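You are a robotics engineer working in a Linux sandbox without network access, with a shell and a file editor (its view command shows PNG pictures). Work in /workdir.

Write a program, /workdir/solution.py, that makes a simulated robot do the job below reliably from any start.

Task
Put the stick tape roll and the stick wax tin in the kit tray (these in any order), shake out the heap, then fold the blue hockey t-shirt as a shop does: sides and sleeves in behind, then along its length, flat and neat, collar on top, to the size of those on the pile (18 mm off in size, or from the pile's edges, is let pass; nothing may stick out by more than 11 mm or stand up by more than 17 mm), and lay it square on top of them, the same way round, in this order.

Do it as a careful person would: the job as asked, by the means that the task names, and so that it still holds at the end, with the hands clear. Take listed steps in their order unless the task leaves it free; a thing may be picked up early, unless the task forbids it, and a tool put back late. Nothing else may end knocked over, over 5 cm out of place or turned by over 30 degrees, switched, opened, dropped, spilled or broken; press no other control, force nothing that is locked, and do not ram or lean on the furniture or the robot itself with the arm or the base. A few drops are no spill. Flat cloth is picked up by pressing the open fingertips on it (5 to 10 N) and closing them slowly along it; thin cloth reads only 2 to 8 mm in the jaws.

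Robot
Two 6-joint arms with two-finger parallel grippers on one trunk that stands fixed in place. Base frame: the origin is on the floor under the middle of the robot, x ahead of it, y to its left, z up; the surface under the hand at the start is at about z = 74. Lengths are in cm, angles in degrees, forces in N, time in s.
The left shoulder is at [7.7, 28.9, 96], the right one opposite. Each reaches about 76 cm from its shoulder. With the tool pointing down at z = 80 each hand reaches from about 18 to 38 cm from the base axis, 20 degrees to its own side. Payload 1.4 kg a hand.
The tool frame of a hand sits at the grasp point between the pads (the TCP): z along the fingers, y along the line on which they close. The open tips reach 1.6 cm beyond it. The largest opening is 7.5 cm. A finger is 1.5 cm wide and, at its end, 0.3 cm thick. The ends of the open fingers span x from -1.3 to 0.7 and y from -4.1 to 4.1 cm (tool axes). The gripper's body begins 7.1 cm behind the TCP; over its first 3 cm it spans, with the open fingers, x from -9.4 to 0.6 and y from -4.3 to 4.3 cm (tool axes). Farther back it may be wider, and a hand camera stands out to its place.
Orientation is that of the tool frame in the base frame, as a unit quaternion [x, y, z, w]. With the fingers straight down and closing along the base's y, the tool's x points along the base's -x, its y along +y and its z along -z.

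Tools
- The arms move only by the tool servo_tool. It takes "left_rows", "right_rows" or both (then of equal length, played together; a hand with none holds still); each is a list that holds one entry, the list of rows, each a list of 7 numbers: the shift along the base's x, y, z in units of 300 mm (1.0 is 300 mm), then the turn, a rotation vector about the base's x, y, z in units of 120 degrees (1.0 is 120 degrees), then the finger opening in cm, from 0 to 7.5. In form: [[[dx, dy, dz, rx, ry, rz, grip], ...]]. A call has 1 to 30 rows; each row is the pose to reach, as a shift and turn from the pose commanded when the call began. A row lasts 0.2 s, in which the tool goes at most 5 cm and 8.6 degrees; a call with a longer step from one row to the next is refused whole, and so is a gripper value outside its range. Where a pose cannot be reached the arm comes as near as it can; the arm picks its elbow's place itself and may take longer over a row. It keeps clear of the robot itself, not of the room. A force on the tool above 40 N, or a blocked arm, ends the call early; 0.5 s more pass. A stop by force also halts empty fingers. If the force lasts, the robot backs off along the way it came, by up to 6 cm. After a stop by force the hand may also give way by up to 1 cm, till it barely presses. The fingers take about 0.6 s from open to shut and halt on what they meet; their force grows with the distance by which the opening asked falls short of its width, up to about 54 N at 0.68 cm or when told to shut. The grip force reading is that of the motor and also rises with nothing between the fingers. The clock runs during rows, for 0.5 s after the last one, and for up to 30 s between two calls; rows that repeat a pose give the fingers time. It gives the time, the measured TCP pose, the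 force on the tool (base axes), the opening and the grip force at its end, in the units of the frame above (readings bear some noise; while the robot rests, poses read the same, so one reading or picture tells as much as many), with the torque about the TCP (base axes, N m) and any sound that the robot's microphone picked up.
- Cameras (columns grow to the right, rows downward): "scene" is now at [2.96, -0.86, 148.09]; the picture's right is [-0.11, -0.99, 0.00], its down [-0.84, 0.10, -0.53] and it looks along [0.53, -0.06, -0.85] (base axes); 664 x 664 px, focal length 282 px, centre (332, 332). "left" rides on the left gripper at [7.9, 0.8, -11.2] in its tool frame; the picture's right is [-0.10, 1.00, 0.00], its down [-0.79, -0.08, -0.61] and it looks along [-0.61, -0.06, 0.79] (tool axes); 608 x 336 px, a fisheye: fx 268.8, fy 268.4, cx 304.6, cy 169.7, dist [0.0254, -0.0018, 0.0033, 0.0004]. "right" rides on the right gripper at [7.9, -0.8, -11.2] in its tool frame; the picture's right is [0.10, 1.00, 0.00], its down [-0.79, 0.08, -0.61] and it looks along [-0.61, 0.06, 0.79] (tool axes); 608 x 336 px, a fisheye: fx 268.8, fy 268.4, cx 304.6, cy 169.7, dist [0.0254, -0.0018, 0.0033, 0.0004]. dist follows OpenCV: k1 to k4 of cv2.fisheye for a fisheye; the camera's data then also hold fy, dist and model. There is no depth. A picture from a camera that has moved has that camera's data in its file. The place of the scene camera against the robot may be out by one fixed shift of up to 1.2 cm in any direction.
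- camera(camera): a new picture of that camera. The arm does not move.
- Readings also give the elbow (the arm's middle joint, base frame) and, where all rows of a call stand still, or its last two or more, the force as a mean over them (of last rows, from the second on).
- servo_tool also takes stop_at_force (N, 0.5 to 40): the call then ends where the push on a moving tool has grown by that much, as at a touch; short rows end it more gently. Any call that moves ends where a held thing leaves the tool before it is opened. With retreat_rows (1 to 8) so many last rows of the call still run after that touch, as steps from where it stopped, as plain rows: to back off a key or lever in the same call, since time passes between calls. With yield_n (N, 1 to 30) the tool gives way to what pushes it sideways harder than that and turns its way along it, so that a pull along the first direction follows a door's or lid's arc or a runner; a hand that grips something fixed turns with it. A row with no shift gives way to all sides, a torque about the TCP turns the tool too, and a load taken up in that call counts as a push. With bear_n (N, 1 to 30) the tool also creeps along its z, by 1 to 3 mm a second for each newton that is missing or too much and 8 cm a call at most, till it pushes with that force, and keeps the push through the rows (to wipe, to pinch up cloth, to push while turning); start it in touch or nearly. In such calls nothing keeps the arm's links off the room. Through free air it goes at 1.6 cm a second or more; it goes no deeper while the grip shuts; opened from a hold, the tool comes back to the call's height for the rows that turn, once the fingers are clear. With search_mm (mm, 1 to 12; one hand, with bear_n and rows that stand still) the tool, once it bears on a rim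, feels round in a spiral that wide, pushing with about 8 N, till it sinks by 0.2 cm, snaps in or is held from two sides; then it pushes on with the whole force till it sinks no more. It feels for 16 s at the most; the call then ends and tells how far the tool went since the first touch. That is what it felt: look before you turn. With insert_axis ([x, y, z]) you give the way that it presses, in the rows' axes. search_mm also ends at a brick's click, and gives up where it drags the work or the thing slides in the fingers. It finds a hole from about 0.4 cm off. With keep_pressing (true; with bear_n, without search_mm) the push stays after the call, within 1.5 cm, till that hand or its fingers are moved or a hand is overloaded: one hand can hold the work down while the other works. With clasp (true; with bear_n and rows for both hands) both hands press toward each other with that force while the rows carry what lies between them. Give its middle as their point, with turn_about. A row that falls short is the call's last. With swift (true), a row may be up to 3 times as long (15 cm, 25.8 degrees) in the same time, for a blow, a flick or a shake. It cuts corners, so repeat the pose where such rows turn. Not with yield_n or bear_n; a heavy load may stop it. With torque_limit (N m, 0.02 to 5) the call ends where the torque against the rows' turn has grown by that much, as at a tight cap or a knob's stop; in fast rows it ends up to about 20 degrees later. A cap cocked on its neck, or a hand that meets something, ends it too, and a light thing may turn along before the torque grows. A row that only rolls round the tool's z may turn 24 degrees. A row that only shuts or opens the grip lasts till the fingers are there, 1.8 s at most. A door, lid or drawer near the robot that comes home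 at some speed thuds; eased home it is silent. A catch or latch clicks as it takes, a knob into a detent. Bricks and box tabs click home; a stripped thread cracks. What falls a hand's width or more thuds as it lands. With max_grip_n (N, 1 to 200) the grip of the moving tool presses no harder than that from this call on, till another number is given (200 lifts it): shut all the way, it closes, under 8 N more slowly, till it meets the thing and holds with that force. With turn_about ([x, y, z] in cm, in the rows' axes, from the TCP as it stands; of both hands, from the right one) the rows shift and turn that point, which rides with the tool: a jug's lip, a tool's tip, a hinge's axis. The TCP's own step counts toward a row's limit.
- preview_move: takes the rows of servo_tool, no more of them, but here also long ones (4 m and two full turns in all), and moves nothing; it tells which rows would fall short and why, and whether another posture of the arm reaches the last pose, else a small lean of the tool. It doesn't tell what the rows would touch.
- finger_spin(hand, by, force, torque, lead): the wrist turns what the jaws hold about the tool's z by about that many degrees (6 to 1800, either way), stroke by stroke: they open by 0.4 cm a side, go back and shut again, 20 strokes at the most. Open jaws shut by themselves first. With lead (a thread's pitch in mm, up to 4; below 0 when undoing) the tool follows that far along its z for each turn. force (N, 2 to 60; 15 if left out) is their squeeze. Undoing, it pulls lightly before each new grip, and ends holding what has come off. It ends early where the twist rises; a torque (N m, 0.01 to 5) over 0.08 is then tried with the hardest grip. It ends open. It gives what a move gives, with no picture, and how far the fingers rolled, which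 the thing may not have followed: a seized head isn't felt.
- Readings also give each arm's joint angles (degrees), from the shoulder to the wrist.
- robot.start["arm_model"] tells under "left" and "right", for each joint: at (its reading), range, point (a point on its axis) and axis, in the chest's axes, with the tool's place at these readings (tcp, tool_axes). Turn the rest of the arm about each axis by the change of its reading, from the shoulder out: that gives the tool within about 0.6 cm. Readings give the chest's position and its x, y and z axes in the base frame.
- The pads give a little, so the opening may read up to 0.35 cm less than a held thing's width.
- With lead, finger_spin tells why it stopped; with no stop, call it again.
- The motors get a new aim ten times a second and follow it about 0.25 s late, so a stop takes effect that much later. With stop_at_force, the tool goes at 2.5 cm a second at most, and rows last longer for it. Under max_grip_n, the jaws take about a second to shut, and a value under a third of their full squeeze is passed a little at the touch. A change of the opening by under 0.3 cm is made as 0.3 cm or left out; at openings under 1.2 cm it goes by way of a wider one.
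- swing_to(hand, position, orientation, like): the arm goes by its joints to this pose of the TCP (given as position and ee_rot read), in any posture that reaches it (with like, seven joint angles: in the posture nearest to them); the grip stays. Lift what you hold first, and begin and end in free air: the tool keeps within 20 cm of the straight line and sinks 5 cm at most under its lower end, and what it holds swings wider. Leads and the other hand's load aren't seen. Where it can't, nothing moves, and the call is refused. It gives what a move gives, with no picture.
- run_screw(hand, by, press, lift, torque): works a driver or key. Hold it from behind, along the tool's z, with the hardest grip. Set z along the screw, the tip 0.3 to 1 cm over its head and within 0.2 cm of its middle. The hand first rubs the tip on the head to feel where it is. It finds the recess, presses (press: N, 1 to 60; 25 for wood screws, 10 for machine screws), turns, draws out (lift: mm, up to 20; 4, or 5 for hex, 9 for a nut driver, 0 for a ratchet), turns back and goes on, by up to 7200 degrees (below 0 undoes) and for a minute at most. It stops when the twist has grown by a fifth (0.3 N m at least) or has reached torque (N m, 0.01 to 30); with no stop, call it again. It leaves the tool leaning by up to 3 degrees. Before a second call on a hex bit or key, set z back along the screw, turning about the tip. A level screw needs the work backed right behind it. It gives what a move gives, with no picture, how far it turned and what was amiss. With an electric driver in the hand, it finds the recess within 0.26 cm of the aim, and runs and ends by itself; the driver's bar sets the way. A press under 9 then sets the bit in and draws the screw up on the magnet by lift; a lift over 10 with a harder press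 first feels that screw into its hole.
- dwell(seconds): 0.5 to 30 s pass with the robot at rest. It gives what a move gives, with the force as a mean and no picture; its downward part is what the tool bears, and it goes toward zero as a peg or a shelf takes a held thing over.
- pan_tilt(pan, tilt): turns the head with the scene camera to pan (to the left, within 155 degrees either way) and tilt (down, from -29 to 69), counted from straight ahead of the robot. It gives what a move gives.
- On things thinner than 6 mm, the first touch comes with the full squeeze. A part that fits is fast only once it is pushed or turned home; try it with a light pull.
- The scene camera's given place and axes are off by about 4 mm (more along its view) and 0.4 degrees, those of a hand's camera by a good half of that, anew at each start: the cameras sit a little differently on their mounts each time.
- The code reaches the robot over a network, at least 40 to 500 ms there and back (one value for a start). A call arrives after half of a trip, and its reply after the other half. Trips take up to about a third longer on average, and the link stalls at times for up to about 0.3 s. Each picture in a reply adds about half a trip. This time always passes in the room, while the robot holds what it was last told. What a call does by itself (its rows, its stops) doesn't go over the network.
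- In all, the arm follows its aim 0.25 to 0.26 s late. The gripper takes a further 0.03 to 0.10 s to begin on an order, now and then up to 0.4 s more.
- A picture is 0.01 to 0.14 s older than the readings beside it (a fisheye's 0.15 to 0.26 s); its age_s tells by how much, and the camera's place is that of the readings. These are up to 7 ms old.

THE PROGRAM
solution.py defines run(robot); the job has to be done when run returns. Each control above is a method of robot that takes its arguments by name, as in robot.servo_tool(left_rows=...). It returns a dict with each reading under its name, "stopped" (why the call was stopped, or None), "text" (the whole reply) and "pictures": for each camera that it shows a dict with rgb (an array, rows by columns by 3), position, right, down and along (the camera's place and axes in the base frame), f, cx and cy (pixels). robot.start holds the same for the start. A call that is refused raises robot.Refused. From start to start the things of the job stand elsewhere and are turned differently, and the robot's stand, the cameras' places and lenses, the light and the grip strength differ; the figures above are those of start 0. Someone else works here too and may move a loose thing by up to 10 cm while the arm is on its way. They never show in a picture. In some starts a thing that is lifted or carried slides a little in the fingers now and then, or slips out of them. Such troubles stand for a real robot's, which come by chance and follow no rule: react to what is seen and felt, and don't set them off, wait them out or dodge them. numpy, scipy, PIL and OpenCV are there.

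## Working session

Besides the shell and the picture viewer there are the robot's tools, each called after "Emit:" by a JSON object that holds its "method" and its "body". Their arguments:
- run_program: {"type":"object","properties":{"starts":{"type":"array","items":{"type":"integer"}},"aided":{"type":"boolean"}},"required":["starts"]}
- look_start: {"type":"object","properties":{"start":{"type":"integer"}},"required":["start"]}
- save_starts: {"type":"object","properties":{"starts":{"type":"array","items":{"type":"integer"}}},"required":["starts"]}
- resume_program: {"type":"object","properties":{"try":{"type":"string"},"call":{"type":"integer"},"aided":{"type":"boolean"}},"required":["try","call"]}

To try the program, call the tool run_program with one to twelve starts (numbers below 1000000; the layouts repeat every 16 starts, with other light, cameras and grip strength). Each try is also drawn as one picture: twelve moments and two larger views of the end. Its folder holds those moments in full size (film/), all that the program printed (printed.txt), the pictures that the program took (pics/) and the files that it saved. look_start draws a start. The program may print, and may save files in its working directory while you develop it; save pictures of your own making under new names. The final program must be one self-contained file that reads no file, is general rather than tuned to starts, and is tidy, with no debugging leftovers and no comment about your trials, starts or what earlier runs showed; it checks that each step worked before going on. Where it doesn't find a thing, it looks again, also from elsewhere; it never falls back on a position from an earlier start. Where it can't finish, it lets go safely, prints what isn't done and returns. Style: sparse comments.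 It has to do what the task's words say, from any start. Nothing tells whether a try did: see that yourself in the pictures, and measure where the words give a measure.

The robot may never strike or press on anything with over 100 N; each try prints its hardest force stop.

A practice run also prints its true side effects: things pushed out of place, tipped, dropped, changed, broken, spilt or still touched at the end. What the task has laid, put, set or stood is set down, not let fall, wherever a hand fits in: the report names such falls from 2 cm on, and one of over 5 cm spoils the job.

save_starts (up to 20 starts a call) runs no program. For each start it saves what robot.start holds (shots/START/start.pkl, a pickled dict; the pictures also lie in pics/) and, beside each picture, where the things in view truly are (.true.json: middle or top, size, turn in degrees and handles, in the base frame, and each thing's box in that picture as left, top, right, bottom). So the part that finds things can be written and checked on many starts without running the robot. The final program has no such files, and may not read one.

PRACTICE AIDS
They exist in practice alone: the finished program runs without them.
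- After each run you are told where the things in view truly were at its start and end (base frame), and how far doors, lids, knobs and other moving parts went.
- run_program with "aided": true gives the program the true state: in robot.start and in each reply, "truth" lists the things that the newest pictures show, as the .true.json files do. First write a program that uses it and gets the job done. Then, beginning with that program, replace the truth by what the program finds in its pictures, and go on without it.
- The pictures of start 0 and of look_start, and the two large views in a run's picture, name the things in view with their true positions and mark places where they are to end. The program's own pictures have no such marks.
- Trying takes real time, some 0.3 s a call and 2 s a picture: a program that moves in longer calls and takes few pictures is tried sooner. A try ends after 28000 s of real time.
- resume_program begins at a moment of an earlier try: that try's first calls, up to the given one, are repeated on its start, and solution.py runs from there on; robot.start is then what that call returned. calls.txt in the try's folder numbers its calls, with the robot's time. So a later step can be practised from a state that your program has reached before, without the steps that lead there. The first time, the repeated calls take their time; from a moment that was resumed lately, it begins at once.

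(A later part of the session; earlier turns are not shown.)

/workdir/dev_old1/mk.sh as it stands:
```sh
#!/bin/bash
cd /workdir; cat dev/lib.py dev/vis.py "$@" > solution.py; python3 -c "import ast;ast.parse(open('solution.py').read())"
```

View /workdir/v/a.png

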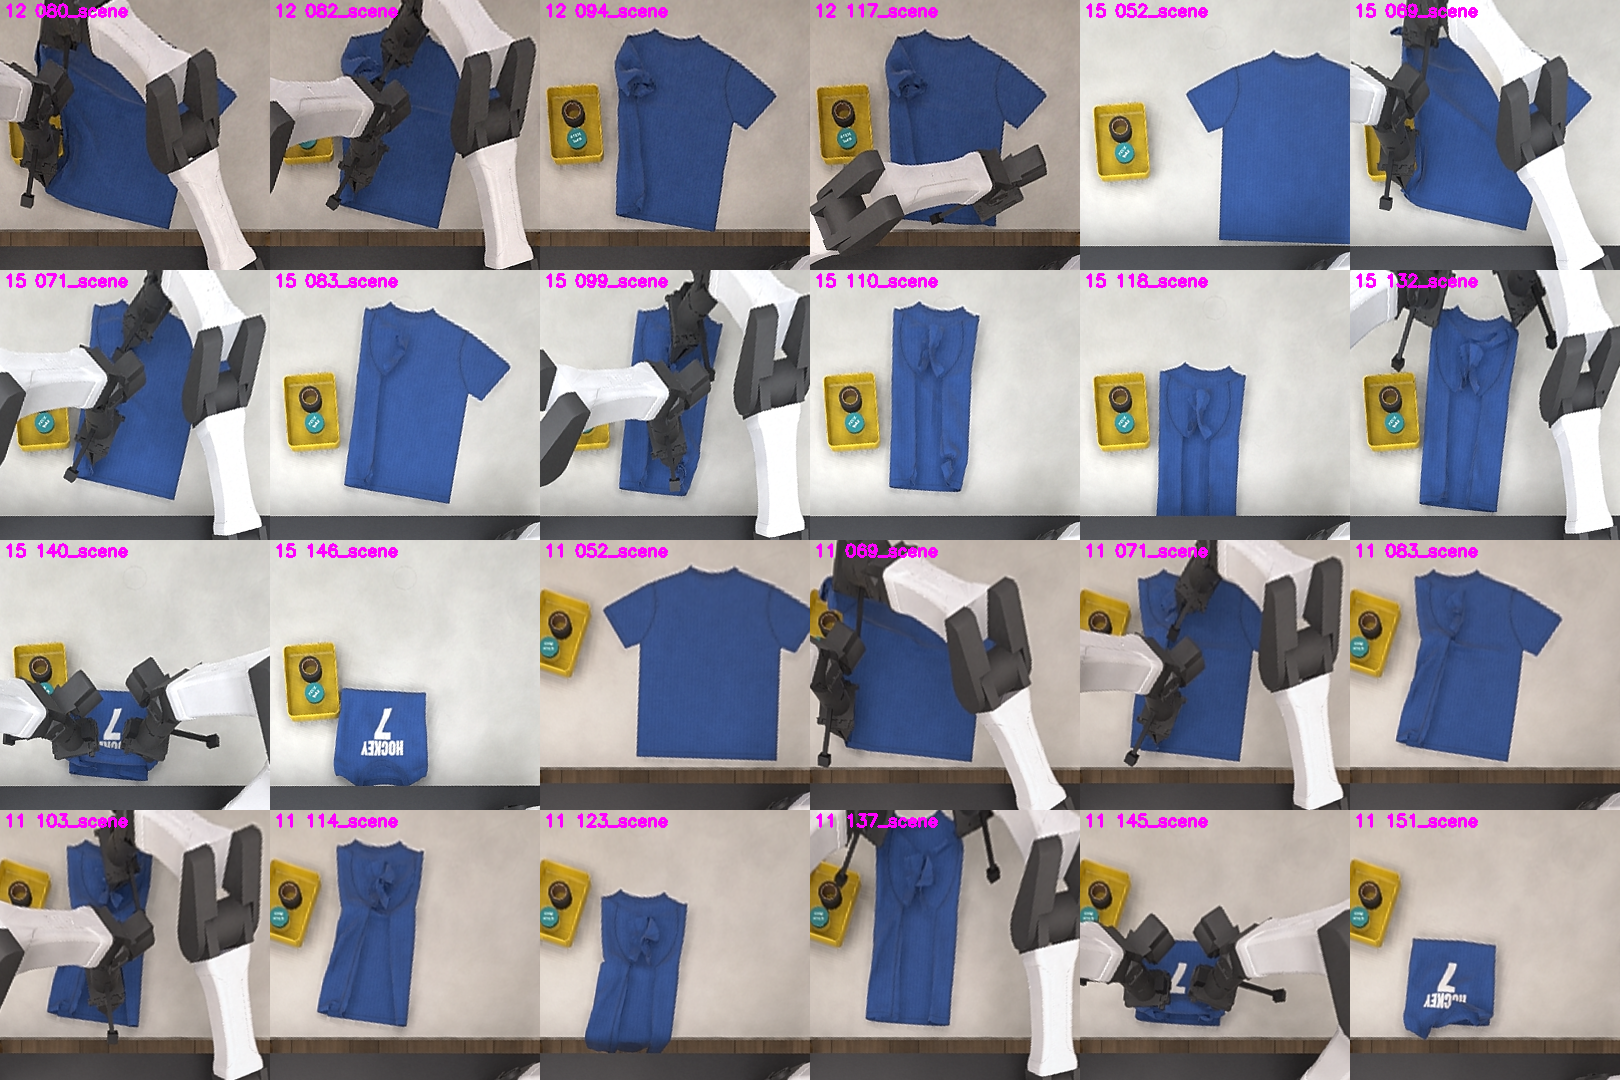

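```bash
cd /workdir; wc -l dev/*.py; cat dev/mk.sh; cat dev/lib.py
```

```text
    24 dev/all.py
    84 dev/common.py
    56 dev/dbg.py
    32 dev/e1.py
     6 dev/e2.py
    30 dev/e3.py
    46 dev/e4.py
   212 dev/e5.py
   243 dev/e6.py
    23 dev/e7.py
    20 dev/e8.py
    19 dev/e9.py
    15 dev/fin.py
    30 dev/fitcol.py
    31 dev/fitcol2.py
    17 dev/fitcol3.py
    25 dev/fitcol4.py
    37 dev/fitcol5.py
    16 dev/fitcol6.py
   245 dev/fold.py
   382 dev/lib.py
     2 dev/matplotlib_free.py
   134 dev/mock.py
   144 dev/moves.py
    42 dev/probe.py
    15 dev/probe2.py
    36 dev/probe_old.py
    19 dev/show.py
    13 dev/t_things.py
     6 dev/t_vis.py
   152 dev/things.py
    84 dev/tow.py
    18 dev/util.py
    10 dev/v1.py
     7 dev/v2.py
   327 dev/vis.py
  2602 total
#!/bin/bash
cd /workdir/dev; cat lib.py vis.py things.py moves.py fold.py tow.py dbg.py "$@" > ../solution.py; python3 -c "import ast;ast.parse(open('../solution.py').read())"
"""Stows the tape roll and the wax tin, opens out and folds the t-shirt, and lays it on the pile."""
import math
import numpy as np
import cv2
from scipy.optimize import least_squares
from scipy.spatial.transform import Rotation as Rot

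SIDE = {'left': 1, 'right': -1}
OTHER = {'left': 'right', 'right': 'left'}
TABLE = 74.0
TIP = 1.6
UP = np.array([0.0, 0.0, 1.0])


class Trouble(Exception):
    """A step did not go as planned; the caller looks again."""


# ---------------------------------------------------------------- geometry

def norm(v):
    return np.linalg.norm(v, axis=-1)


def unit(v):
    v = np.asarray(v, float)
    return v / max(norm(v), 1e-9)


def rot(axis, deg):
    return Rot.from_rotvec(unit(axis) * math.radians(deg)).as_matrix()


def heading(v):
    return math.degrees(math.atan2(v[1], v[0]))


def dirv(deg):
    return np.stack([np.cos(np.radians(deg)), np.sin(np.radians(deg))], -1)


def wrap(a, period=360.0):
    return (a + period / 2) % period - period / 2


def xyz(p, z):
    p = np.asarray(p, float)
    return np.concatenate([p[..., :2], np.broadcast_to(np.asarray(z, float), p.shape[:-1])[..., None]], -1)


def through(points, step=4.0, n=None):
    """Evenly spaced points along a polyline, without its first."""
    points = np.array(points, float)
    s = np.r_[0, np.cumsum(norm(np.diff(points, axis=0)))]
    n = n or max(1, math.ceil(s[-1] / step))
    return np.stack([np.interp(np.arange(1, n + 1) / n * s[-1], s, c) for c in points.T], 1)


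def climb(score, start, spread, levels=5):
    q, step = np.array(start, float), np.array(spread, float)
    best = score(q)
    for _ in range(levels):
        for _ in range(12):
            before = best
            for move in np.concatenate([np.diag(step), -np.diag(step)]):
                value = score(q + move)
                if value > best:
                    q, best = q + move, value
            if best == before:
                break
        step /= 2
    return q, best


class Frame:
    """Axes on the table: a runs along the heading yaw, b to the left of it."""

    def __init__(self, origin, yaw):
        self.o, self.yaw, self.u, self.v = np.array(origin, float)[:2], yaw, dirv(yaw), dirv(yaw + 90)

    def __call__(self, a, b, height=None):
        p = self.o + np.multiply.outer(a, self.u) + np.multiply.outer(b, self.v)
        return p if height is None else xyz(p, TABLE + height)

    def local(self, p):
        d = np.asarray(p)[..., :2] - self.o
        return np.stack([d @ self.u, d @ self.v], -1)


# ---------------------------------------------------------------- the arms' build

LIMITS = np.array([[-110, 110], [-88, 118], [2, 162], [-88, 88], [2, 178], [-118, 118]], float)
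CAMERA = np.array([7.9, 0.0, -11.2])
GIRTH = np.array([6.0, 5.8, 4.6, 4.3, 4.5, 7.3, 4.0, 2.5, 2.0, 2.0, 9.2])


def base_of(hand):
    return np.array([6.0, 30.0 * SIDE[hand]])


def radial(hand, p):
    return heading(np.asarray(p)[:2] - base_of(hand))


def stretch_to(hand, p):
    return norm(np.asarray(p)[..., :2] - base_of(hand))


def tool(yaw, pitch=0.0):
    """Fingers down, facing yaw and closing across it; pitch leans the tips forward."""
    return rot(UP, yaw) @ rot([0, 1, 0], -pitch) @ np.diag([-1.0, 1.0, -1.0])


def yaw_of(R):
    """The heading that the tool would face if it were stood upright."""
    upright = rot(np.cross(R[:, 2], -UP), math.degrees(math.acos(np.clip(-R[2, 2], -1, 1)))) @ R
    return heading(-upright[:2, 0])


def ik(hand, p, R):
    """Joint angles, and by how much the arm could stretch farther."""
    wrist = np.asarray(p, float) - 4.4 * R[:, 0] - 16.7 * R[:, 2]
    turn = radial(hand, wrist)
    u, n = xyz(dirv(turn), 0), xyz(dirv(turn + 90), 0)
    side = float(np.clip(R[:, 2] @ n, -1, 1))
    d = unit(R[:, 2] - side * n)
    pitch = (math.degrees(math.atan2(d @ u, d[2])) + 60) % 360 - 60
    fore = wrist - 7.35 * d - xyz(base_of(hand), 96)
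    r, h = fore @ u - 2.0, fore[2]
    bend = math.acos(np.clip((r * r + h * h - 26.4 ** 2 - 25.22 ** 2) / (2 * 26.4 * 25.22), -1, 1))
    shoulder = math.degrees(math.atan2(r, h) - math.atan2(25.22 * math.sin(bend), 26.4 + 25.22 * math.cos(bend)))
    elbow = math.degrees(bend) + 13.76
    x0 = np.cross(n, d)
    roll = math.degrees(math.atan2(np.cross(x0, R[:, 0]) @ R[:, 2], x0 @ R[:, 0]))
    q = np.array([turn, shoulder, elbow, pitch - shoulder - elbow, 90 + math.degrees(math.asin(side)), roll])
    return q, 51.62 - math.hypot(r, h)


def chain(hand, q):
    """Shoulder, elbow, the two wrist joints, the TCP and the tool's axes."""
    u, n = xyz(dirv(q[0]), 0), xyz(dirv(q[0] + 90), 0)
    upper, fore, d = (math.sin(a) * u + math.cos(a) * UP for a in np.radians([q[1], q[1] + q[2] - 13.76, q[1:4].sum()]))
    joints = np.cumsum([xyz(base_of(hand), 96) + 2 * u, 26.4 * upper, 25.22 * fore, 7.35 * d], 0)
    z = math.sin(math.radians(q[4])) * d - math.cos(math.radians(q[4])) * n
    x = rot(z, q[5]) @ np.cross(n, d)
    return joints, joints[3] + 16.7 * z + 4.4 * x, np.stack([x, np.cross(z, x), z], 1)


def skeleton(hand, p, R):
    """Centres of the balls, of radius GIRTH, that stand for the arm."""
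    q = ik(hand, p, R)[0]
    shoulder, elbow, wrist, roll = chain(hand, q)[0]
    bracket = wrist - 24.5 * rot(xyz(dirv(q[0] + 90), 0), q[1] + q[2]) @ UP
    gripper = p + np.array([[-4.4, 0, -10], [-2.2, 0, -4.5], [0, 0, 0], CAMERA]) @ R.T
    return np.array([shoulder, elbow, (bracket + wrist) / 2, (bracket + 3 * wrist) / 4, wrist, roll, *gripper, bracket])


def gap_between(left, right):
    a, b = skeleton('left', *left[:2]), skeleton('right', *right[:2])
    return float((norm(a[:, None] - b) - GIRTH[:, None] - GIRTH).min())


def margin(hand, p, R):
    """Room left to the joints' ends and to the trunk, in degrees (a centimetre counts as four)."""
    q, slack = ik(hand, p, R)
    wrist, camera = np.abs(p + np.array([[-4.4, 0, -16.7], CAMERA]) @ R.T)
    trunk = min(norm(np.maximum(wrist - [16.5, 41, 99], 0)) - 7.5, norm(np.maximum(camera - [9, 36, 100], 0)) - 2.5)
    return min(4 * slack, 4 * trunk, float(np.minimum(q - LIMITS[:, 0], LIMITS[:, 1] - q).min()))


def tip_pose(hand, tip, R, need=4.0):
    """The tool with its fingertips at tip, leaned for reach or off the trunk by as little as it takes."""
    axis, best = xyz(dirv(radial(hand, tip) - 90), 0), (-1e9, None)
    for off_trunk in range(0, 41, 5) if tip[0] < 34 else (0,):
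        for lean in range(0, 80, 2) if stretch_to(hand, tip) > 33 else sorted(range(-40, 70, 2), key=abs):
            R2 = rot([0, 1, 0], off_trunk) @ rot(axis, lean) @ R
            pose = (tip - TIP * R2[:, 2], R2)
            room = margin(hand, *pose)
            if room >= need:
                return pose
            best = max(best, (room, pose), key=lambda b: b[0])
    return best[1]


def facing_within(hand, p, yaw):
    return tool(radial(hand, p) + np.clip(wrap(yaw - radial(hand, p)), -105, 105))


def leaned(hand, p, R, need=3.0):
    return tip_pose(hand, p + TIP * R[:, 2], R, need)[1]


def turn_between(Ra, Rb):
    return Rot.from_matrix(Rb @ Ra.T).as_rotvec()


def blend(a, b, t):
    return (a[0] + (b[0] - a[0]) * t, Rot.from_rotvec(turn_between(a[1], b[1]) * t).as_matrix() @ a[1],
            a[2] + (b[2] - a[2]) * t)


def steps_needed(a, b, step=4.8, turn=8.3):
    return max(1, math.ceil(norm(b[0] - a[0]) / step), math.ceil(np.degrees(norm(turn_between(a[1], b[1]))) / turn))


def giving_way(hand, p, R, angle):
    """The pose leaned about the fingertips, with the wrist toward the hand's own side."""
    return tip_pose(hand, p + TIP * R[:, 2], rot([1, 0, 0], -SIDE[hand] * angle) @ R, 1.0) if angle > 0 else (p, R)


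def kept_apart(rows):
    """Leans both tools wherever the arms would meet."""
    def leaning(i, angle):
        return {h: (*giving_way(h, *rows[h][i][:2], angle), rows[h][i][2]) for h in SIDE}

    n = len(rows['left'])
    need = np.array([next((a for a in range(0, 36, 4) if gap_between(**leaning(i, a)) > 2.2), 36) for i in range(n)])
    need = (need - 5 * np.abs(np.arange(n)[:, None] - np.arange(n))).max(1)
    fixed = [leaning(i, need[i]) for i in range(n)]
    return {h: [f[h] for f in fixed] for h in SIDE}


# ---------------------------------------------------------------- moving

class Arms:
    """Keeps the commanded poses. A row is (TCP, tool axes, opening) in the base frame."""

    def __init__(self, robot):
        self.robot, self.last = robot, robot.start
        self.cmd = {h: self.pose(h) for h in SIDE}
        self.grip = {h: min(7.5, round(self.width(h), 1)) for h in SIDE}
        self.unsure = {h: True for h in SIDE}
        self.offset = {h: np.zeros(2) for h in SIDE}
        self.floor = {h: 0.3 for h in SIDE}
        self.white = {}
        self.edge, self.tray, self.pile = BOX[0], None, None

    def pose(self, hand):
        return np.array(self.last[hand + '_position'], float), Rot.from_quat(self.last[hand + '_ee_rot']).as_matrix()

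    def pos(self, hand):
        return self.pose(hand)[0]

    def width(self, hand):
        return self.last[hand + '_width']

    def now(self, hand):
        return (*self.cmd[hand], self.grip[hand])

    def tip(self, hand):
        return self.cmd[hand][0] + TIP * self.cmd[hand][1][:, 2]

    def felt_tip(self, hand):
        p, R = self.pose(hand)
        return p + TIP * R[:, 2]

    def play(self, rows, **options):
        """Plays rows (hand -> list) and tells whether they ran to their end."""
        n = max(len(r) for r in rows.values())
        rows = {h: [self.now(h)] + r + r[-1:] * (n - len(r)) for h, r in rows.items()}
        k = 3 if options.get('swift') else 1
        fine = {h: [] for h in rows}
        for i in range(n):
            m = max(steps_needed(r[i], r[i + 1], 4.8 * k, 8.3 * k) for r in rows.values())
            for h, r in rows.items():
                fine[h] += [blend(r[i], r[i + 1], (j + 1) / m) for j in range(m)]
        total = len(fine[h])
        for i in range(0, total, 30):
            args = {h + '_rows': [[[*((p - self.cmd[h][0]) / 30).tolist(),
                                    *(np.degrees(turn_between(self.cmd[h][1], R)) / 120).tolist(),
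                                    float(np.clip(g, 0, 7.5))] for p, R, g in r[i:i + 30]]] for h, r in fine.items()}
            self.last = self.robot.servo_tool(**args, **options)
            cut = bool(self.last['stopped']) or any('out of reach' in key for key in self.last)
            if cut: log('   !', self.last['stopped'], [(k, self.last[k]) for k in self.last if 'out of reach' in k])  # DEV
            for h, r in fine.items():
                p, R, self.grip[h] = r[i:i + 30][-1]
                self.cmd[h] = (np.array(p, float), R)
                if cut:
                    self.cmd[h], self.unsure[h] = self.pose(h), True
                elif 'bear_n' in options:
                    self.cmd[h], self.unsure[h] = (self.pos(h), R), True
                elif self.unsure[h] and i + 30 >= total and p[2] > TABLE + 6:
                    self.cmd[h], self.unsure[h] = self.pose(h), False
            if cut:
                return False
        return True

    def line(self, hand, p=None, R=None, grip=None, n=1, step=4.5, start=None):
        a = start or self.now(hand)
        b = (a[0] if p is None else np.asarray(p, float), a[1] if R is None else R, a[2] if grip is None else grip)
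        n = max(n, steps_needed(a, b, step))
        return [(*blend(a, b, (i + 1) / n)[:2], b[2]) for i in range(n)]

    def move(self, hand, p=None, R=None, grip=None, n=1, **options):
        return self.play({hand: self.line(hand, p, R, grip, n)}, **options)

    def swing(self, hand, start, p, R, grip):
        """Rows that go round the arm's base, by way of its joint angles."""
        qa, qb = ik(hand, *start[:2])[0], ik(hand, p, R)[0]
        ea, eb = start[0] - chain(hand, qa)[1], p - chain(hand, qb)[1]
        way = []
        for t in np.arange(1, 60) / 60:
            _, at, axes = chain(hand, qa + (qb - qa) * t)
            at = at + ea * (1 - t) + eb * t
            way.append((xyz(at, max(at[2], min(start[0][2], p[2]))), axes, grip))
        way.append((p, R, grip))
        rows = [start]
        for a, b in zip(way, way[1:]):
            if steps_needed(rows[-1], b) > 1:
                rows.append(a)
        return [(at, leaned(hand, at, axes, 1.0), grip) for at, axes, _ in rows[1:]] + way[-1:]

    def route(self, hand, p, R, grip=None, clear=TABLE + 11):
        """Up, across at a safe height, and down to the pose."""
        rows = [self.now(hand)]
        p0, R0, grip0 = rows[0]
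        if p0[2] < clear - 1:
            rows += self.line(hand, xyz(p0, clear), leaned(hand, xyz(p0, clear), R0))
        over = xyz(p, max(p[2], clear))
        rows += self.swing(hand, rows[-1], over, leaned(hand, over, R) if p[2] < clear else R, grip0 if grip is None else grip)
        if p[2] < clear:
            rows += self.line(hand, p, R, start=rows[-1], step=3.5)
        return rows[1:]

    def together(self, ways):
        """Plays the hands' rows, holding one back for as long as it takes to keep the arms apart."""
        def delayed(rows):
            late = {h: [self.now(h)] * max(rows * SIDE[h], 0) + ways[h] for h in SIDE}
            n = max(map(len, late.values()))
            return {h: way + way[-1:] * (n - len(way)) for h, way in late.items()}

        def worth(rows):
            return min(3.0, *map(gap_between, *delayed(rows).values())) - 0.01 * abs(rows)

        return self.play(delayed(max(range(-20, 21, 4), key=worth)) if len(ways) == 2 else ways)

    def travel(self, goals, clear=TABLE + 11):
        if not self.together({h: self.route(h, *goal, clear=clear) for h, goal in goals.items()}):
            raise Trouble('an arm did not get there')

    def aside(self, hand, angle=50):
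        return xyz(base_of(hand) + 29 * dirv(angle * SIDE[hand]), 94), tool(angle * SIDE[hand])

    def park(self, *hands, angle=50):
        away = [h for h in hands or SIDE if norm(self.cmd[h][0] - self.aside(h, angle)[0]) > 3]
        if away:
            self.together({h: self.route(h, *self.aside(h, angle)) for h in away})

    def trace(self, hand, tips, R=None):
        """Rows that take the fingertips through tips while the tool turns evenly to R."""
        R0 = self.cmd[hand][1]
        R = tool(yaw_of(R0)) if R is None else R
        here, there = radial(hand, self.cmd[hand][0]), radial(hand, tips[-1])
        yaws = [here + wrap(yaw_of(R0) - here), there + wrap(yaw_of(R) - there)]
        leans = [turn_between(tool(yaw), axes) for yaw, axes in zip(yaws, (R0, R))]
        rows = []
        for t, tip in zip(np.arange(1, len(tips) + 1) / len(tips), tips):
            lean = Rot.from_rotvec(leans[0] * (1 - t) + leans[1] * t).as_matrix()
            rows.append((*tip_pose(hand, np.asarray(tip, float), lean @ tool(yaws[0] * (1 - t) + yaws[1] * t)), self.grip[hand]))
        return rows

    def glide(self, paths, step=3.5, **options):
        """paths: hand -> (way points of the fingertips, tool axes at the end or None for upright)."""
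        ways = {h: [self.tip(h), *points] for h, (points, _) in paths.items()}
        n = max(len(through(way, step)) for way in ways.values())
        rows = {h: self.trace(h, through(ways[h], n=n), R) for h, (_, R) in paths.items()}
        return self.play(kept_apart(rows) if len(rows) == 2 else rows, **options)

    def picture(self, camera):
        reply = self.robot.camera(camera=camera)
        self.truth = reply.get('truth')  # DEV
        return reply['pictures'][camera]

    def scene(self):
        view = View(self.picture('scene'), arms={h: self.pose(h) for h in SIDE}, white=self.white.get('scene'))
        self.white['scene'] = view.white
        return view

    def close_up(self, hand):
        view = View(self.picture(hand), fingers=(*self.pose(hand), self.width(hand)), white=self.white.get(hand))
        self.white[hand] = view.white
        return view
```

```bash
cd /workdir; cat dev/vis.py
```

```text
# ---------------------------------------------------------------- seeing

RES = 0.25
BOX = (8.0, 100.0, -110.0, 60.0)
GRID = np.stack(np.broadcast_arrays(np.arange(BOX[1], BOX[0], -RES)[:, None], np.arange(BOX[3], BOX[2], -RES)[None, :]), -1)
RING = dirv(np.arange(0, 360, 15))
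FINGER = ((1.7, (-1.4, 0.6), (-0.25, 0.5)), (-4.5, (-5.5, 0.7), (-0.3, 2.2)), (-7.1, (-7.0, 0.7), (-0.3, 2.2)))


def to_cell(p):
    p = np.asarray(p, float)
    return np.stack([(BOX[3] - p[..., 1]) / RES, (BOX[1] - p[..., 0]) / RES], -1)


def to_base(c):
    c = np.asarray(c, float)
    return np.stack([BOX[1] - c[..., 1] * RES, BOX[3] - c[..., 0] * RES], -1)


def sample(img, uv, border=0):
    uv = np.asarray(uv, np.float32)
    flat = uv.reshape(-1, uv.shape[-2], 2)
    out = cv2.remap(img.astype(np.float32), flat[..., 0].copy(), flat[..., 1].copy(), cv2.INTER_LINEAR, borderValue=border)
    return out.reshape(uv.shape[:-1] + img.shape[2:])


def disc(r):
    return cv2.getStructuringElement(cv2.MORPH_ELLIPSE, (2 * r + 1, 2 * r + 1))


def grown(mask, r):
    return (cv2.dilate if r > 0 else cv2.erode)(mask.astype(np.uint8), disc(abs(r))) > 0


def closed(mask, r):
    return grown(grown(mask, r), -r)


def opened(mask, r):
    return grown(grown(mask, -r), r)


def blobs(mask):
    n, labels, stats, _ = cv2.connectedComponentsWithStats(mask.astype(np.uint8))
    return [labels == i for i in sorted(range(1, n), key=lambda i: -stats[i, 4])[:12]]


def contours(mask):
    return cv2.findContours(mask.astype(np.uint8), cv2.RETR_EXTERNAL, cv2.CHAIN_APPROX_NONE)[0]


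def filled(mask):
    return cv2.drawContours(np.zeros(mask.shape, np.uint8), contours(mask), -1, 1, -1) > 0


def area(mask):
    return float(mask.sum()) * RES ** 2


def outside_by(mask):
    """Distance of each cell from the mask's outline in cm, below 0 within it."""
    far = [cv2.distanceTransform(m.astype(np.uint8), cv2.DIST_L2, 5) for m in (~mask, mask)]
    return (far[0] - far[1] + mask - 0.5) * RES


class View:
    """A picture, its colours taken relative to the table's and sorted into the things of the job."""

    def __init__(self, pic, arms=None, fingers=None, white=None):
        self.pic = pic
        img = cv2.GaussianBlur(pic['rgb'].astype(np.float32), (0, 0), 0.7)
        hidden = self.behind_fingers(*fingers) if fingers else self.behind_arms(arms or {})
        top = sample(img * ~hidden[..., None], self.pixel(xyz(GRID[60:280:4, ::4], TABLE))).reshape(-1, 3)
        pale = top[(top.min(1) > 0.62 * top.max(1)) & (top.max(1) > 70)]
        if len(pale) > 60:
            white = np.median(pale[pale.sum(1) >= np.percentile(pale.sum(1), 40)], axis=0)
        self.white = np.full(3, 180.0) if white is None else white
        self.colour = img / self.white.astype(np.float32)
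        r, g, b = np.moveaxis(self.colour, -1, 0)
        hi, lo = self.colour.max(-1), self.colour.min(-1)
        self.masks = {
            'blue': (b > 1.5 * r + 0.02) & (b > 1.27 * g),
            'teal': (g > 1.08 * r + 0.06) & (b < 1.2 * g) & (b > 0.7 * g) & ~hidden,
            'yellow': (b < 0.55 * g) & (g > 0.62 * r) & (r > 0.45),
            'red': (r > 1.7 * g + 0.03) & (r > 1.7 * b),
            'dark': (hi < 0.45) & (b < 1.35 * r + 0.02) & (r < 1.7 * g + 0.03) & ~hidden,
            'pale': (lo > 0.55) & (lo > 0.78 * hi) & ~hidden,
            'seen': ~hidden}

    def pixel(self, P):
        pic = self.pic
        x, y, z = ((np.asarray(P, float) - pic['position']) @ pic[axis] for axis in ('right', 'down', 'along'))
        scale = 1 / np.maximum(z, 1.0)
        if pic.get('model') == 'fisheye':
            r = np.maximum(np.hypot(x, y), 1e-9)
            t = np.arctan2(r, z)
            scale = t * (1 + sum(k * t ** (2 * i + 2) for i, k in enumerate(pic['dist']))) / r
        return np.stack([pic['cx'] + pic['f'] * x * scale, pic['cy'] + pic.get('fy', pic['f']) * y * scale], -1) - 0.5

    def covered(self, corners):
        out = np.zeros(self.pic['rgb'].shape[:2], np.uint8)
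        return cv2.fillConvexPoly(out, cv2.convexHull(np.round(self.pixel(corners)).astype(np.int32)), 1) > 0

    def behind_arms(self, arms):
        out = np.zeros(self.pic['rgb'].shape[:2], bool)
        for hand, pose in arms.items():
            balls = []
            for centre, r in zip(skeleton(hand, *pose), np.minimum(GIRTH, 5.0) + 1.0):
                across = unit(np.cross(centre - self.pic['position'], self.pic['down']))
                balls.append(centre + r * RING @ [across, unit(np.cross(centre - self.pic['position'], across))])
            for i, j in ((0, 1), (1, 4), (10, 4), (4, 5), (5, 6), (6, 8), (6, 9)):
                out |= self.covered(np.concatenate([balls[i], balls[j]]))
        return out

    def behind_fingers(self, p, R, opening):
        body = [(x, y, z) for x, z in ((-9.4, -6.8), (0.8, -6.8), (0.8, -12.0)) for y in np.linspace(-5, 5, 7)]
        out = self.covered(p + np.array(body) @ R.T)
        for s in (-1, 1):
            finger = [(x, s * (opening / 2 + t), z) for z, xs, ts in FINGER for x in xs for t in ts]
            out |= self.covered(p + np.array(finger) @ R.T)
        v, u = np.indices(out.shape)
        return out | (np.hypot(u - self.pic['cx'], v - self.pic['cy']) > 1.08 * self.pic['f'])

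    def plan(self, name, z=TABLE):
        """A mask seen from above, for things at the height z."""
        return sample(self.masks[name], self.pixel(xyz(GRID, z))) > 0.5

    def cloth(self, height=0.6):
        parts = blobs(opened(self.plan('blue', TABLE + height), 1))
        if not parts or area(parts[0]) < 30:
            raise Trouble('the blue t-shirt is not in view')
        return filled(parts[0])

    def fit_solid(self, inside, shape, start, spread, outside=None):
        """Moves a convex solid, shape(parameters) -> corners, till its silhouette covers the inside pixels best."""
        gain = inside.astype(np.float32) - (self.masks['pale'] & ~inside if outside is None else outside)

        def silhouette(q):
            return cv2.convexHull(self.pixel(shape(q)).astype(np.float32))[:, 0]

        def score(q):
            hull = silhouette(q)
            lo = np.clip(np.floor(hull.min(0)).astype(int) - 1, 0, gain.shape[::-1])
            hi = np.clip(np.ceil(hull.max(0)).astype(int) + 2, 0, gain.shape[::-1])
            if min(hi - lo) < 2:
                return -1e9
            m = np.zeros((hi - lo)[::-1] * 3, np.uint8)
            cv2.fillConvexPoly(m, np.round(((hull - lo) * 3 + 1) * 16).astype(np.int32), 255, shift=4)
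            m = cv2.resize(m, None, fx=1 / 3, fy=1 / 3, interpolation=cv2.INTER_AREA)
            return float((m * gain[lo[1]:hi[1], lo[0]:hi[0]]).sum()) / 255

        q, best = climb(score, start, spread)
        return q, best / max(cv2.contourArea(silhouette(q)), 1.0)


ROUND = {'tape roll': ('dark', 5.7), 'wax tin': ('teal', 5.0)}
ROUND_TOP = TABLE + 2.5
TRAY = (18.0, 13.0)
PILE = (23.4, 20.4)
PILE_TOP = 4.1


def box_corners(F, size, heights):
    return np.array([F(a * size[0] / 2, b * size[1] / 2, h) for a in (-1, 1) for b in (-1, 1) for h in heights])


def distance_to_box(F, size, p):
    d = np.abs(F.local(p)) - np.array(size) / 2
    return norm(np.maximum(d, 0)) + np.minimum(d.max(-1), 0)


def find_round(view, name, edge, near=None):
    colour, size = ROUND[name]
    heights = (ROUND_TOP - 0.8 if colour == 'teal' else TABLE, ROUND_TOP)
    mask = view.plan(colour, ROUND_TOP - 0.6) & (GRID[..., 0] > edge + 0.5)
    if near is not None:
        mask &= norm(GRID - near) < 18

    def solid(q, extra=0.0):
        return np.concatenate([xyz(q + RING * (size / 2 + extra), z) for z in heights])

    found = []
    for m in blobs(opened(filled(closed(mask, 4)), 2)):
        if 0.3 < area(m) / (math.pi * size ** 2 / 4) < 4:
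            inside = filled(closed(view.masks[colour] & view.covered(solid(GRID[m].mean(0), 3.0)), 3))
            q, cover = view.fit_solid(inside, solid, GRID[m].mean(0), (0.5, 0.5))
            around = inside[view.covered(solid(q, 2.0)) & ~view.covered(solid(q, 0.8))]
            found.append((cover - around.sum() / max(len(around), 1), tuple(q)))
    return np.array(max(found)[1]) if found and max(found)[0] > 0.45 else None


def find_tray(view, edge, near=None):
    mask = view.plan('yellow', TABLE + 2) & (GRID[..., 0] > edge)
    mask &= GRID[..., 1] < 45 if near is None else norm(GRID - near.o) < 24
    parts = [m for m in blobs(mask) if area(m) > 4]
    if sum(map(area, parts)) < 50:
        return None
    c = np.concatenate([GRID[m] for m in parts if norm(GRID[m].mean(0) - GRID[parts[0]].mean(0)) < 16]).mean(0)
    starts = [(*c, a) for a in range(0, 180, 30)] if near is None else [(*near.o, near.yaw), (*c, near.yaw)]
    fits = [view.fit_solid(view.masks['yellow'], lambda q: box_corners(Frame(q, q[2]), TRAY, (0, 3.5)), s, (1.5, 1.5, 8))
            for s in starts]
    q = max(fits, key=lambda f: f[1])[0]
    return Frame(q, q[2])


def find_pile(view):
    """The middle of the top t-shirt, heading toward its collar: the print is widest at that end."""
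    parts = blobs(opened(view.plan('red', TABLE + PILE_TOP), 2))
    if not parts or area(filled(parts[0])) < 300:
        return None
    top = filled(parts[0])
    corners = cv2.boxPoints(cv2.minAreaRect(GRID[top].astype(np.float32)))
    axes = [Frame(GRID[top].mean(0), heading(corners[1] - corners[0]) + k) for k in (0, 90, 180, 270)]
    motif = GRID[grown(top, -6) & ~view.plan('red', TABLE + PILE_TOP)]
    if len(motif) < 50:
        return None

    def widening(F):
        a, b = F.local(motif).T
        return np.corrcoef(a, np.abs(b - b.mean()))[0, 1] + a.mean() / 5

    F = max(axes, key=widening)
    inside = filled(view.masks['red'] & view.covered(box_corners(F, (30, 30), (0, PILE_TOP))))
    q, _ = view.fit_solid(inside, lambda q: box_corners(Frame(q, q[2]), PILE, (PILE_TOP - 1.5, PILE_TOP - 0.4)),
                          (*F.o, F.yaw), (0.6, 0.6, 3))
    return Frame(q, wrap(q[2]))


def find_edge(view):
    """x of the table's front edge."""
    top = (view.plan('pale') | view.plan('blue'))[:, np.abs(GRID[0, :, 1] + 7) < 20].mean(1)
    return float(GRID[np.argmax((top < 0.3) & (GRID[:, 0, 0] < 40)), 0, 0]) + 1.0


HALF_SHIRT = np.array([(0, 18.25), (29.3, 18.2), (28, 21.8), (38.6, 27.4), (45.2, 14.8), (49.7, 5.7)])
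SHIRT = np.concatenate([HALF_SHIRT, [(48.4, 0)], HALF_SHIRT[::-1] * [1, -1]])
MIDDLE = 24.8


def drawn(polygon):
    cells = np.round(to_cell(polygon) * 16).astype(np.int32)
    return cv2.fillPoly(np.zeros(GRID.shape[:2], np.uint8), [cells], 1, shift=4) > 0


def fit_shirt(mask, folded=0, near=None):
    """The frame at the middle of the hem, heading toward the collar, and the outlines' mean distance.

    folded names the side that is turned in: 1 for the left, -1 for the right."""
    field, centre = outside_by(mask), GRID[mask].mean(0)
    rim = through([*SHIRT, SHIRT[0]], 1.0) - [MIDDLE, 0]
    rim = rim[folded * rim[:, 1] < 7]

    def score(q):
        return -np.abs(sample(field, to_cell(Frame(q, q[2])(*rim.T)), 9)).mean()

    yaws = range(-180, 180, 10) if near is None else near + np.arange(-20, 21, 5)
    q, best = climb(score, max(((*(centre + 4 * folded * dirv(a + 90)), a) for a in yaws), key=score), (1, 1, 4))
    return Frame(Frame(q, q[2])(-MIDDLE, 0), q[2]), -best


def print_area(view, mask, height=0.6):
    return area(grown(mask, -3) & ~view.plan('blue', TABLE + height) & view.plan('seen', TABLE + height))


def oblong(points, yaw):
    """The frame at the middle of the near end, the length, and the two sides' offsets at nine stations."""
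    for _ in range(3):
        F = Frame(points.mean(0), yaw)
        a, b = F.local(points).T
        lo, hi = np.percentile(a, [1, 99])
        stations = lo + (hi - lo) * np.linspace(0.1, 0.9, 9)
        sides = np.array([np.percentile(b[np.argsort(np.abs(a - t))[:300]], [0, 100]) for t in stations])
        slope, mid = np.polyfit(stations, sides.mean(1), 1)
        yaw += math.degrees(math.atan(slope))
    lanes = mid + np.linspace(-0.4, 0.4, 9) * np.median(np.diff(sides))
    lo, hi = np.median([np.percentile(a[np.argsort(np.abs(b - t))[:400]], [0, 100]) for t in lanes], 0)
    return Frame(F(lo, mid), yaw), hi - lo, sides - mid


def cloth_ends(view, starts, way, height, far):
    """How far the cloth goes from each start along the direction way; nan where its outline is not in view."""
    out = np.arange(-4, far, 0.1)
    uv = view.pixel(xyz(starts[:, None] + out[:, None] * way, TABLE + height))
    blue, seen = (sample(view.masks[name], uv) > 0.5 for name in ('blue', 'seen'))
    ends = len(out) - np.argmax(blue[:, ::-1], 1)
    return np.array([out[i] if 5 < i < len(out) - 6 and row[i - 3:i + 6].all() else np.nan for i, row in zip(ends, seen)])


def middling(values, least=2):
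    values = values[~np.isnan(values)]
    return float(np.median(values)) if len(values) >= least else None


def fit_packet(view, guess, size, ground):
    """The middle of the folded t-shirt, which lies over the heights ground(points)."""
    rim = through(np.array([(1, 1), (1, -1), (-1, -1), (-1, 1), (1, 1)]) * np.array(size) / 2, 3.0)

    def solid(q):
        points = Frame(q, q[2])(*rim.T)
        return np.concatenate([xyz(points, TABLE + ground(points) + h) for h in (0.7, 1.6)])

    inside = filled(view.masks['blue'])
    q, cover = max((view.fit_solid(inside, solid, (*guess.o, guess.yaw + d), (1.5, 1.5, 5), ~inside & view.masks['seen'])
                    for d in (-12, 0, 12)), key=lambda f: f[1])
    return Frame(q, q[2]), cover


def shift_of_outline(view, mask, at, guess, height):
    """How far the hand's camera sees the cloth's outline near at from where the mask has it, and the misfit."""
    blue = view.plan('blue', TABLE + height)
    rim = GRID[blue & ~grown(blue, -1) & grown(view.plan('seen', TABLE + height), -2) & grown(opened(~blue, 3), 2)]
    rim = rim[norm(rim - at - guess) < 13]
    if len(rim) < 20:
        return guess, 9.0
    field, weight = outside_by(mask), np.exp(-norm(rim - at - guess) ** 2 / 60)

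    def misfit(q):
        moved = Frame(at, q[2])(*((rim - at - q[:2]) * (1 + q[3])).T)
        return float(np.minimum(np.abs(sample(field, to_cell(moved), 9) + RES / 2), 1.5) @ weight / weight.sum())

    def score(q):
        return -misfit(q) - 0.01 * norm(q[:2] - guess) ** 2 - 0.003 * q[2] ** 2 - 10 * q[3] ** 2

    q, _ = max((climb(score, (*(guess + d), 0, 0), (0.5, 0.5, 2, 0.03), 4) for d in (0, *RING[::4] * 1.6)), key=lambda f: f[1])
    return q[:2], misfit(q)
```

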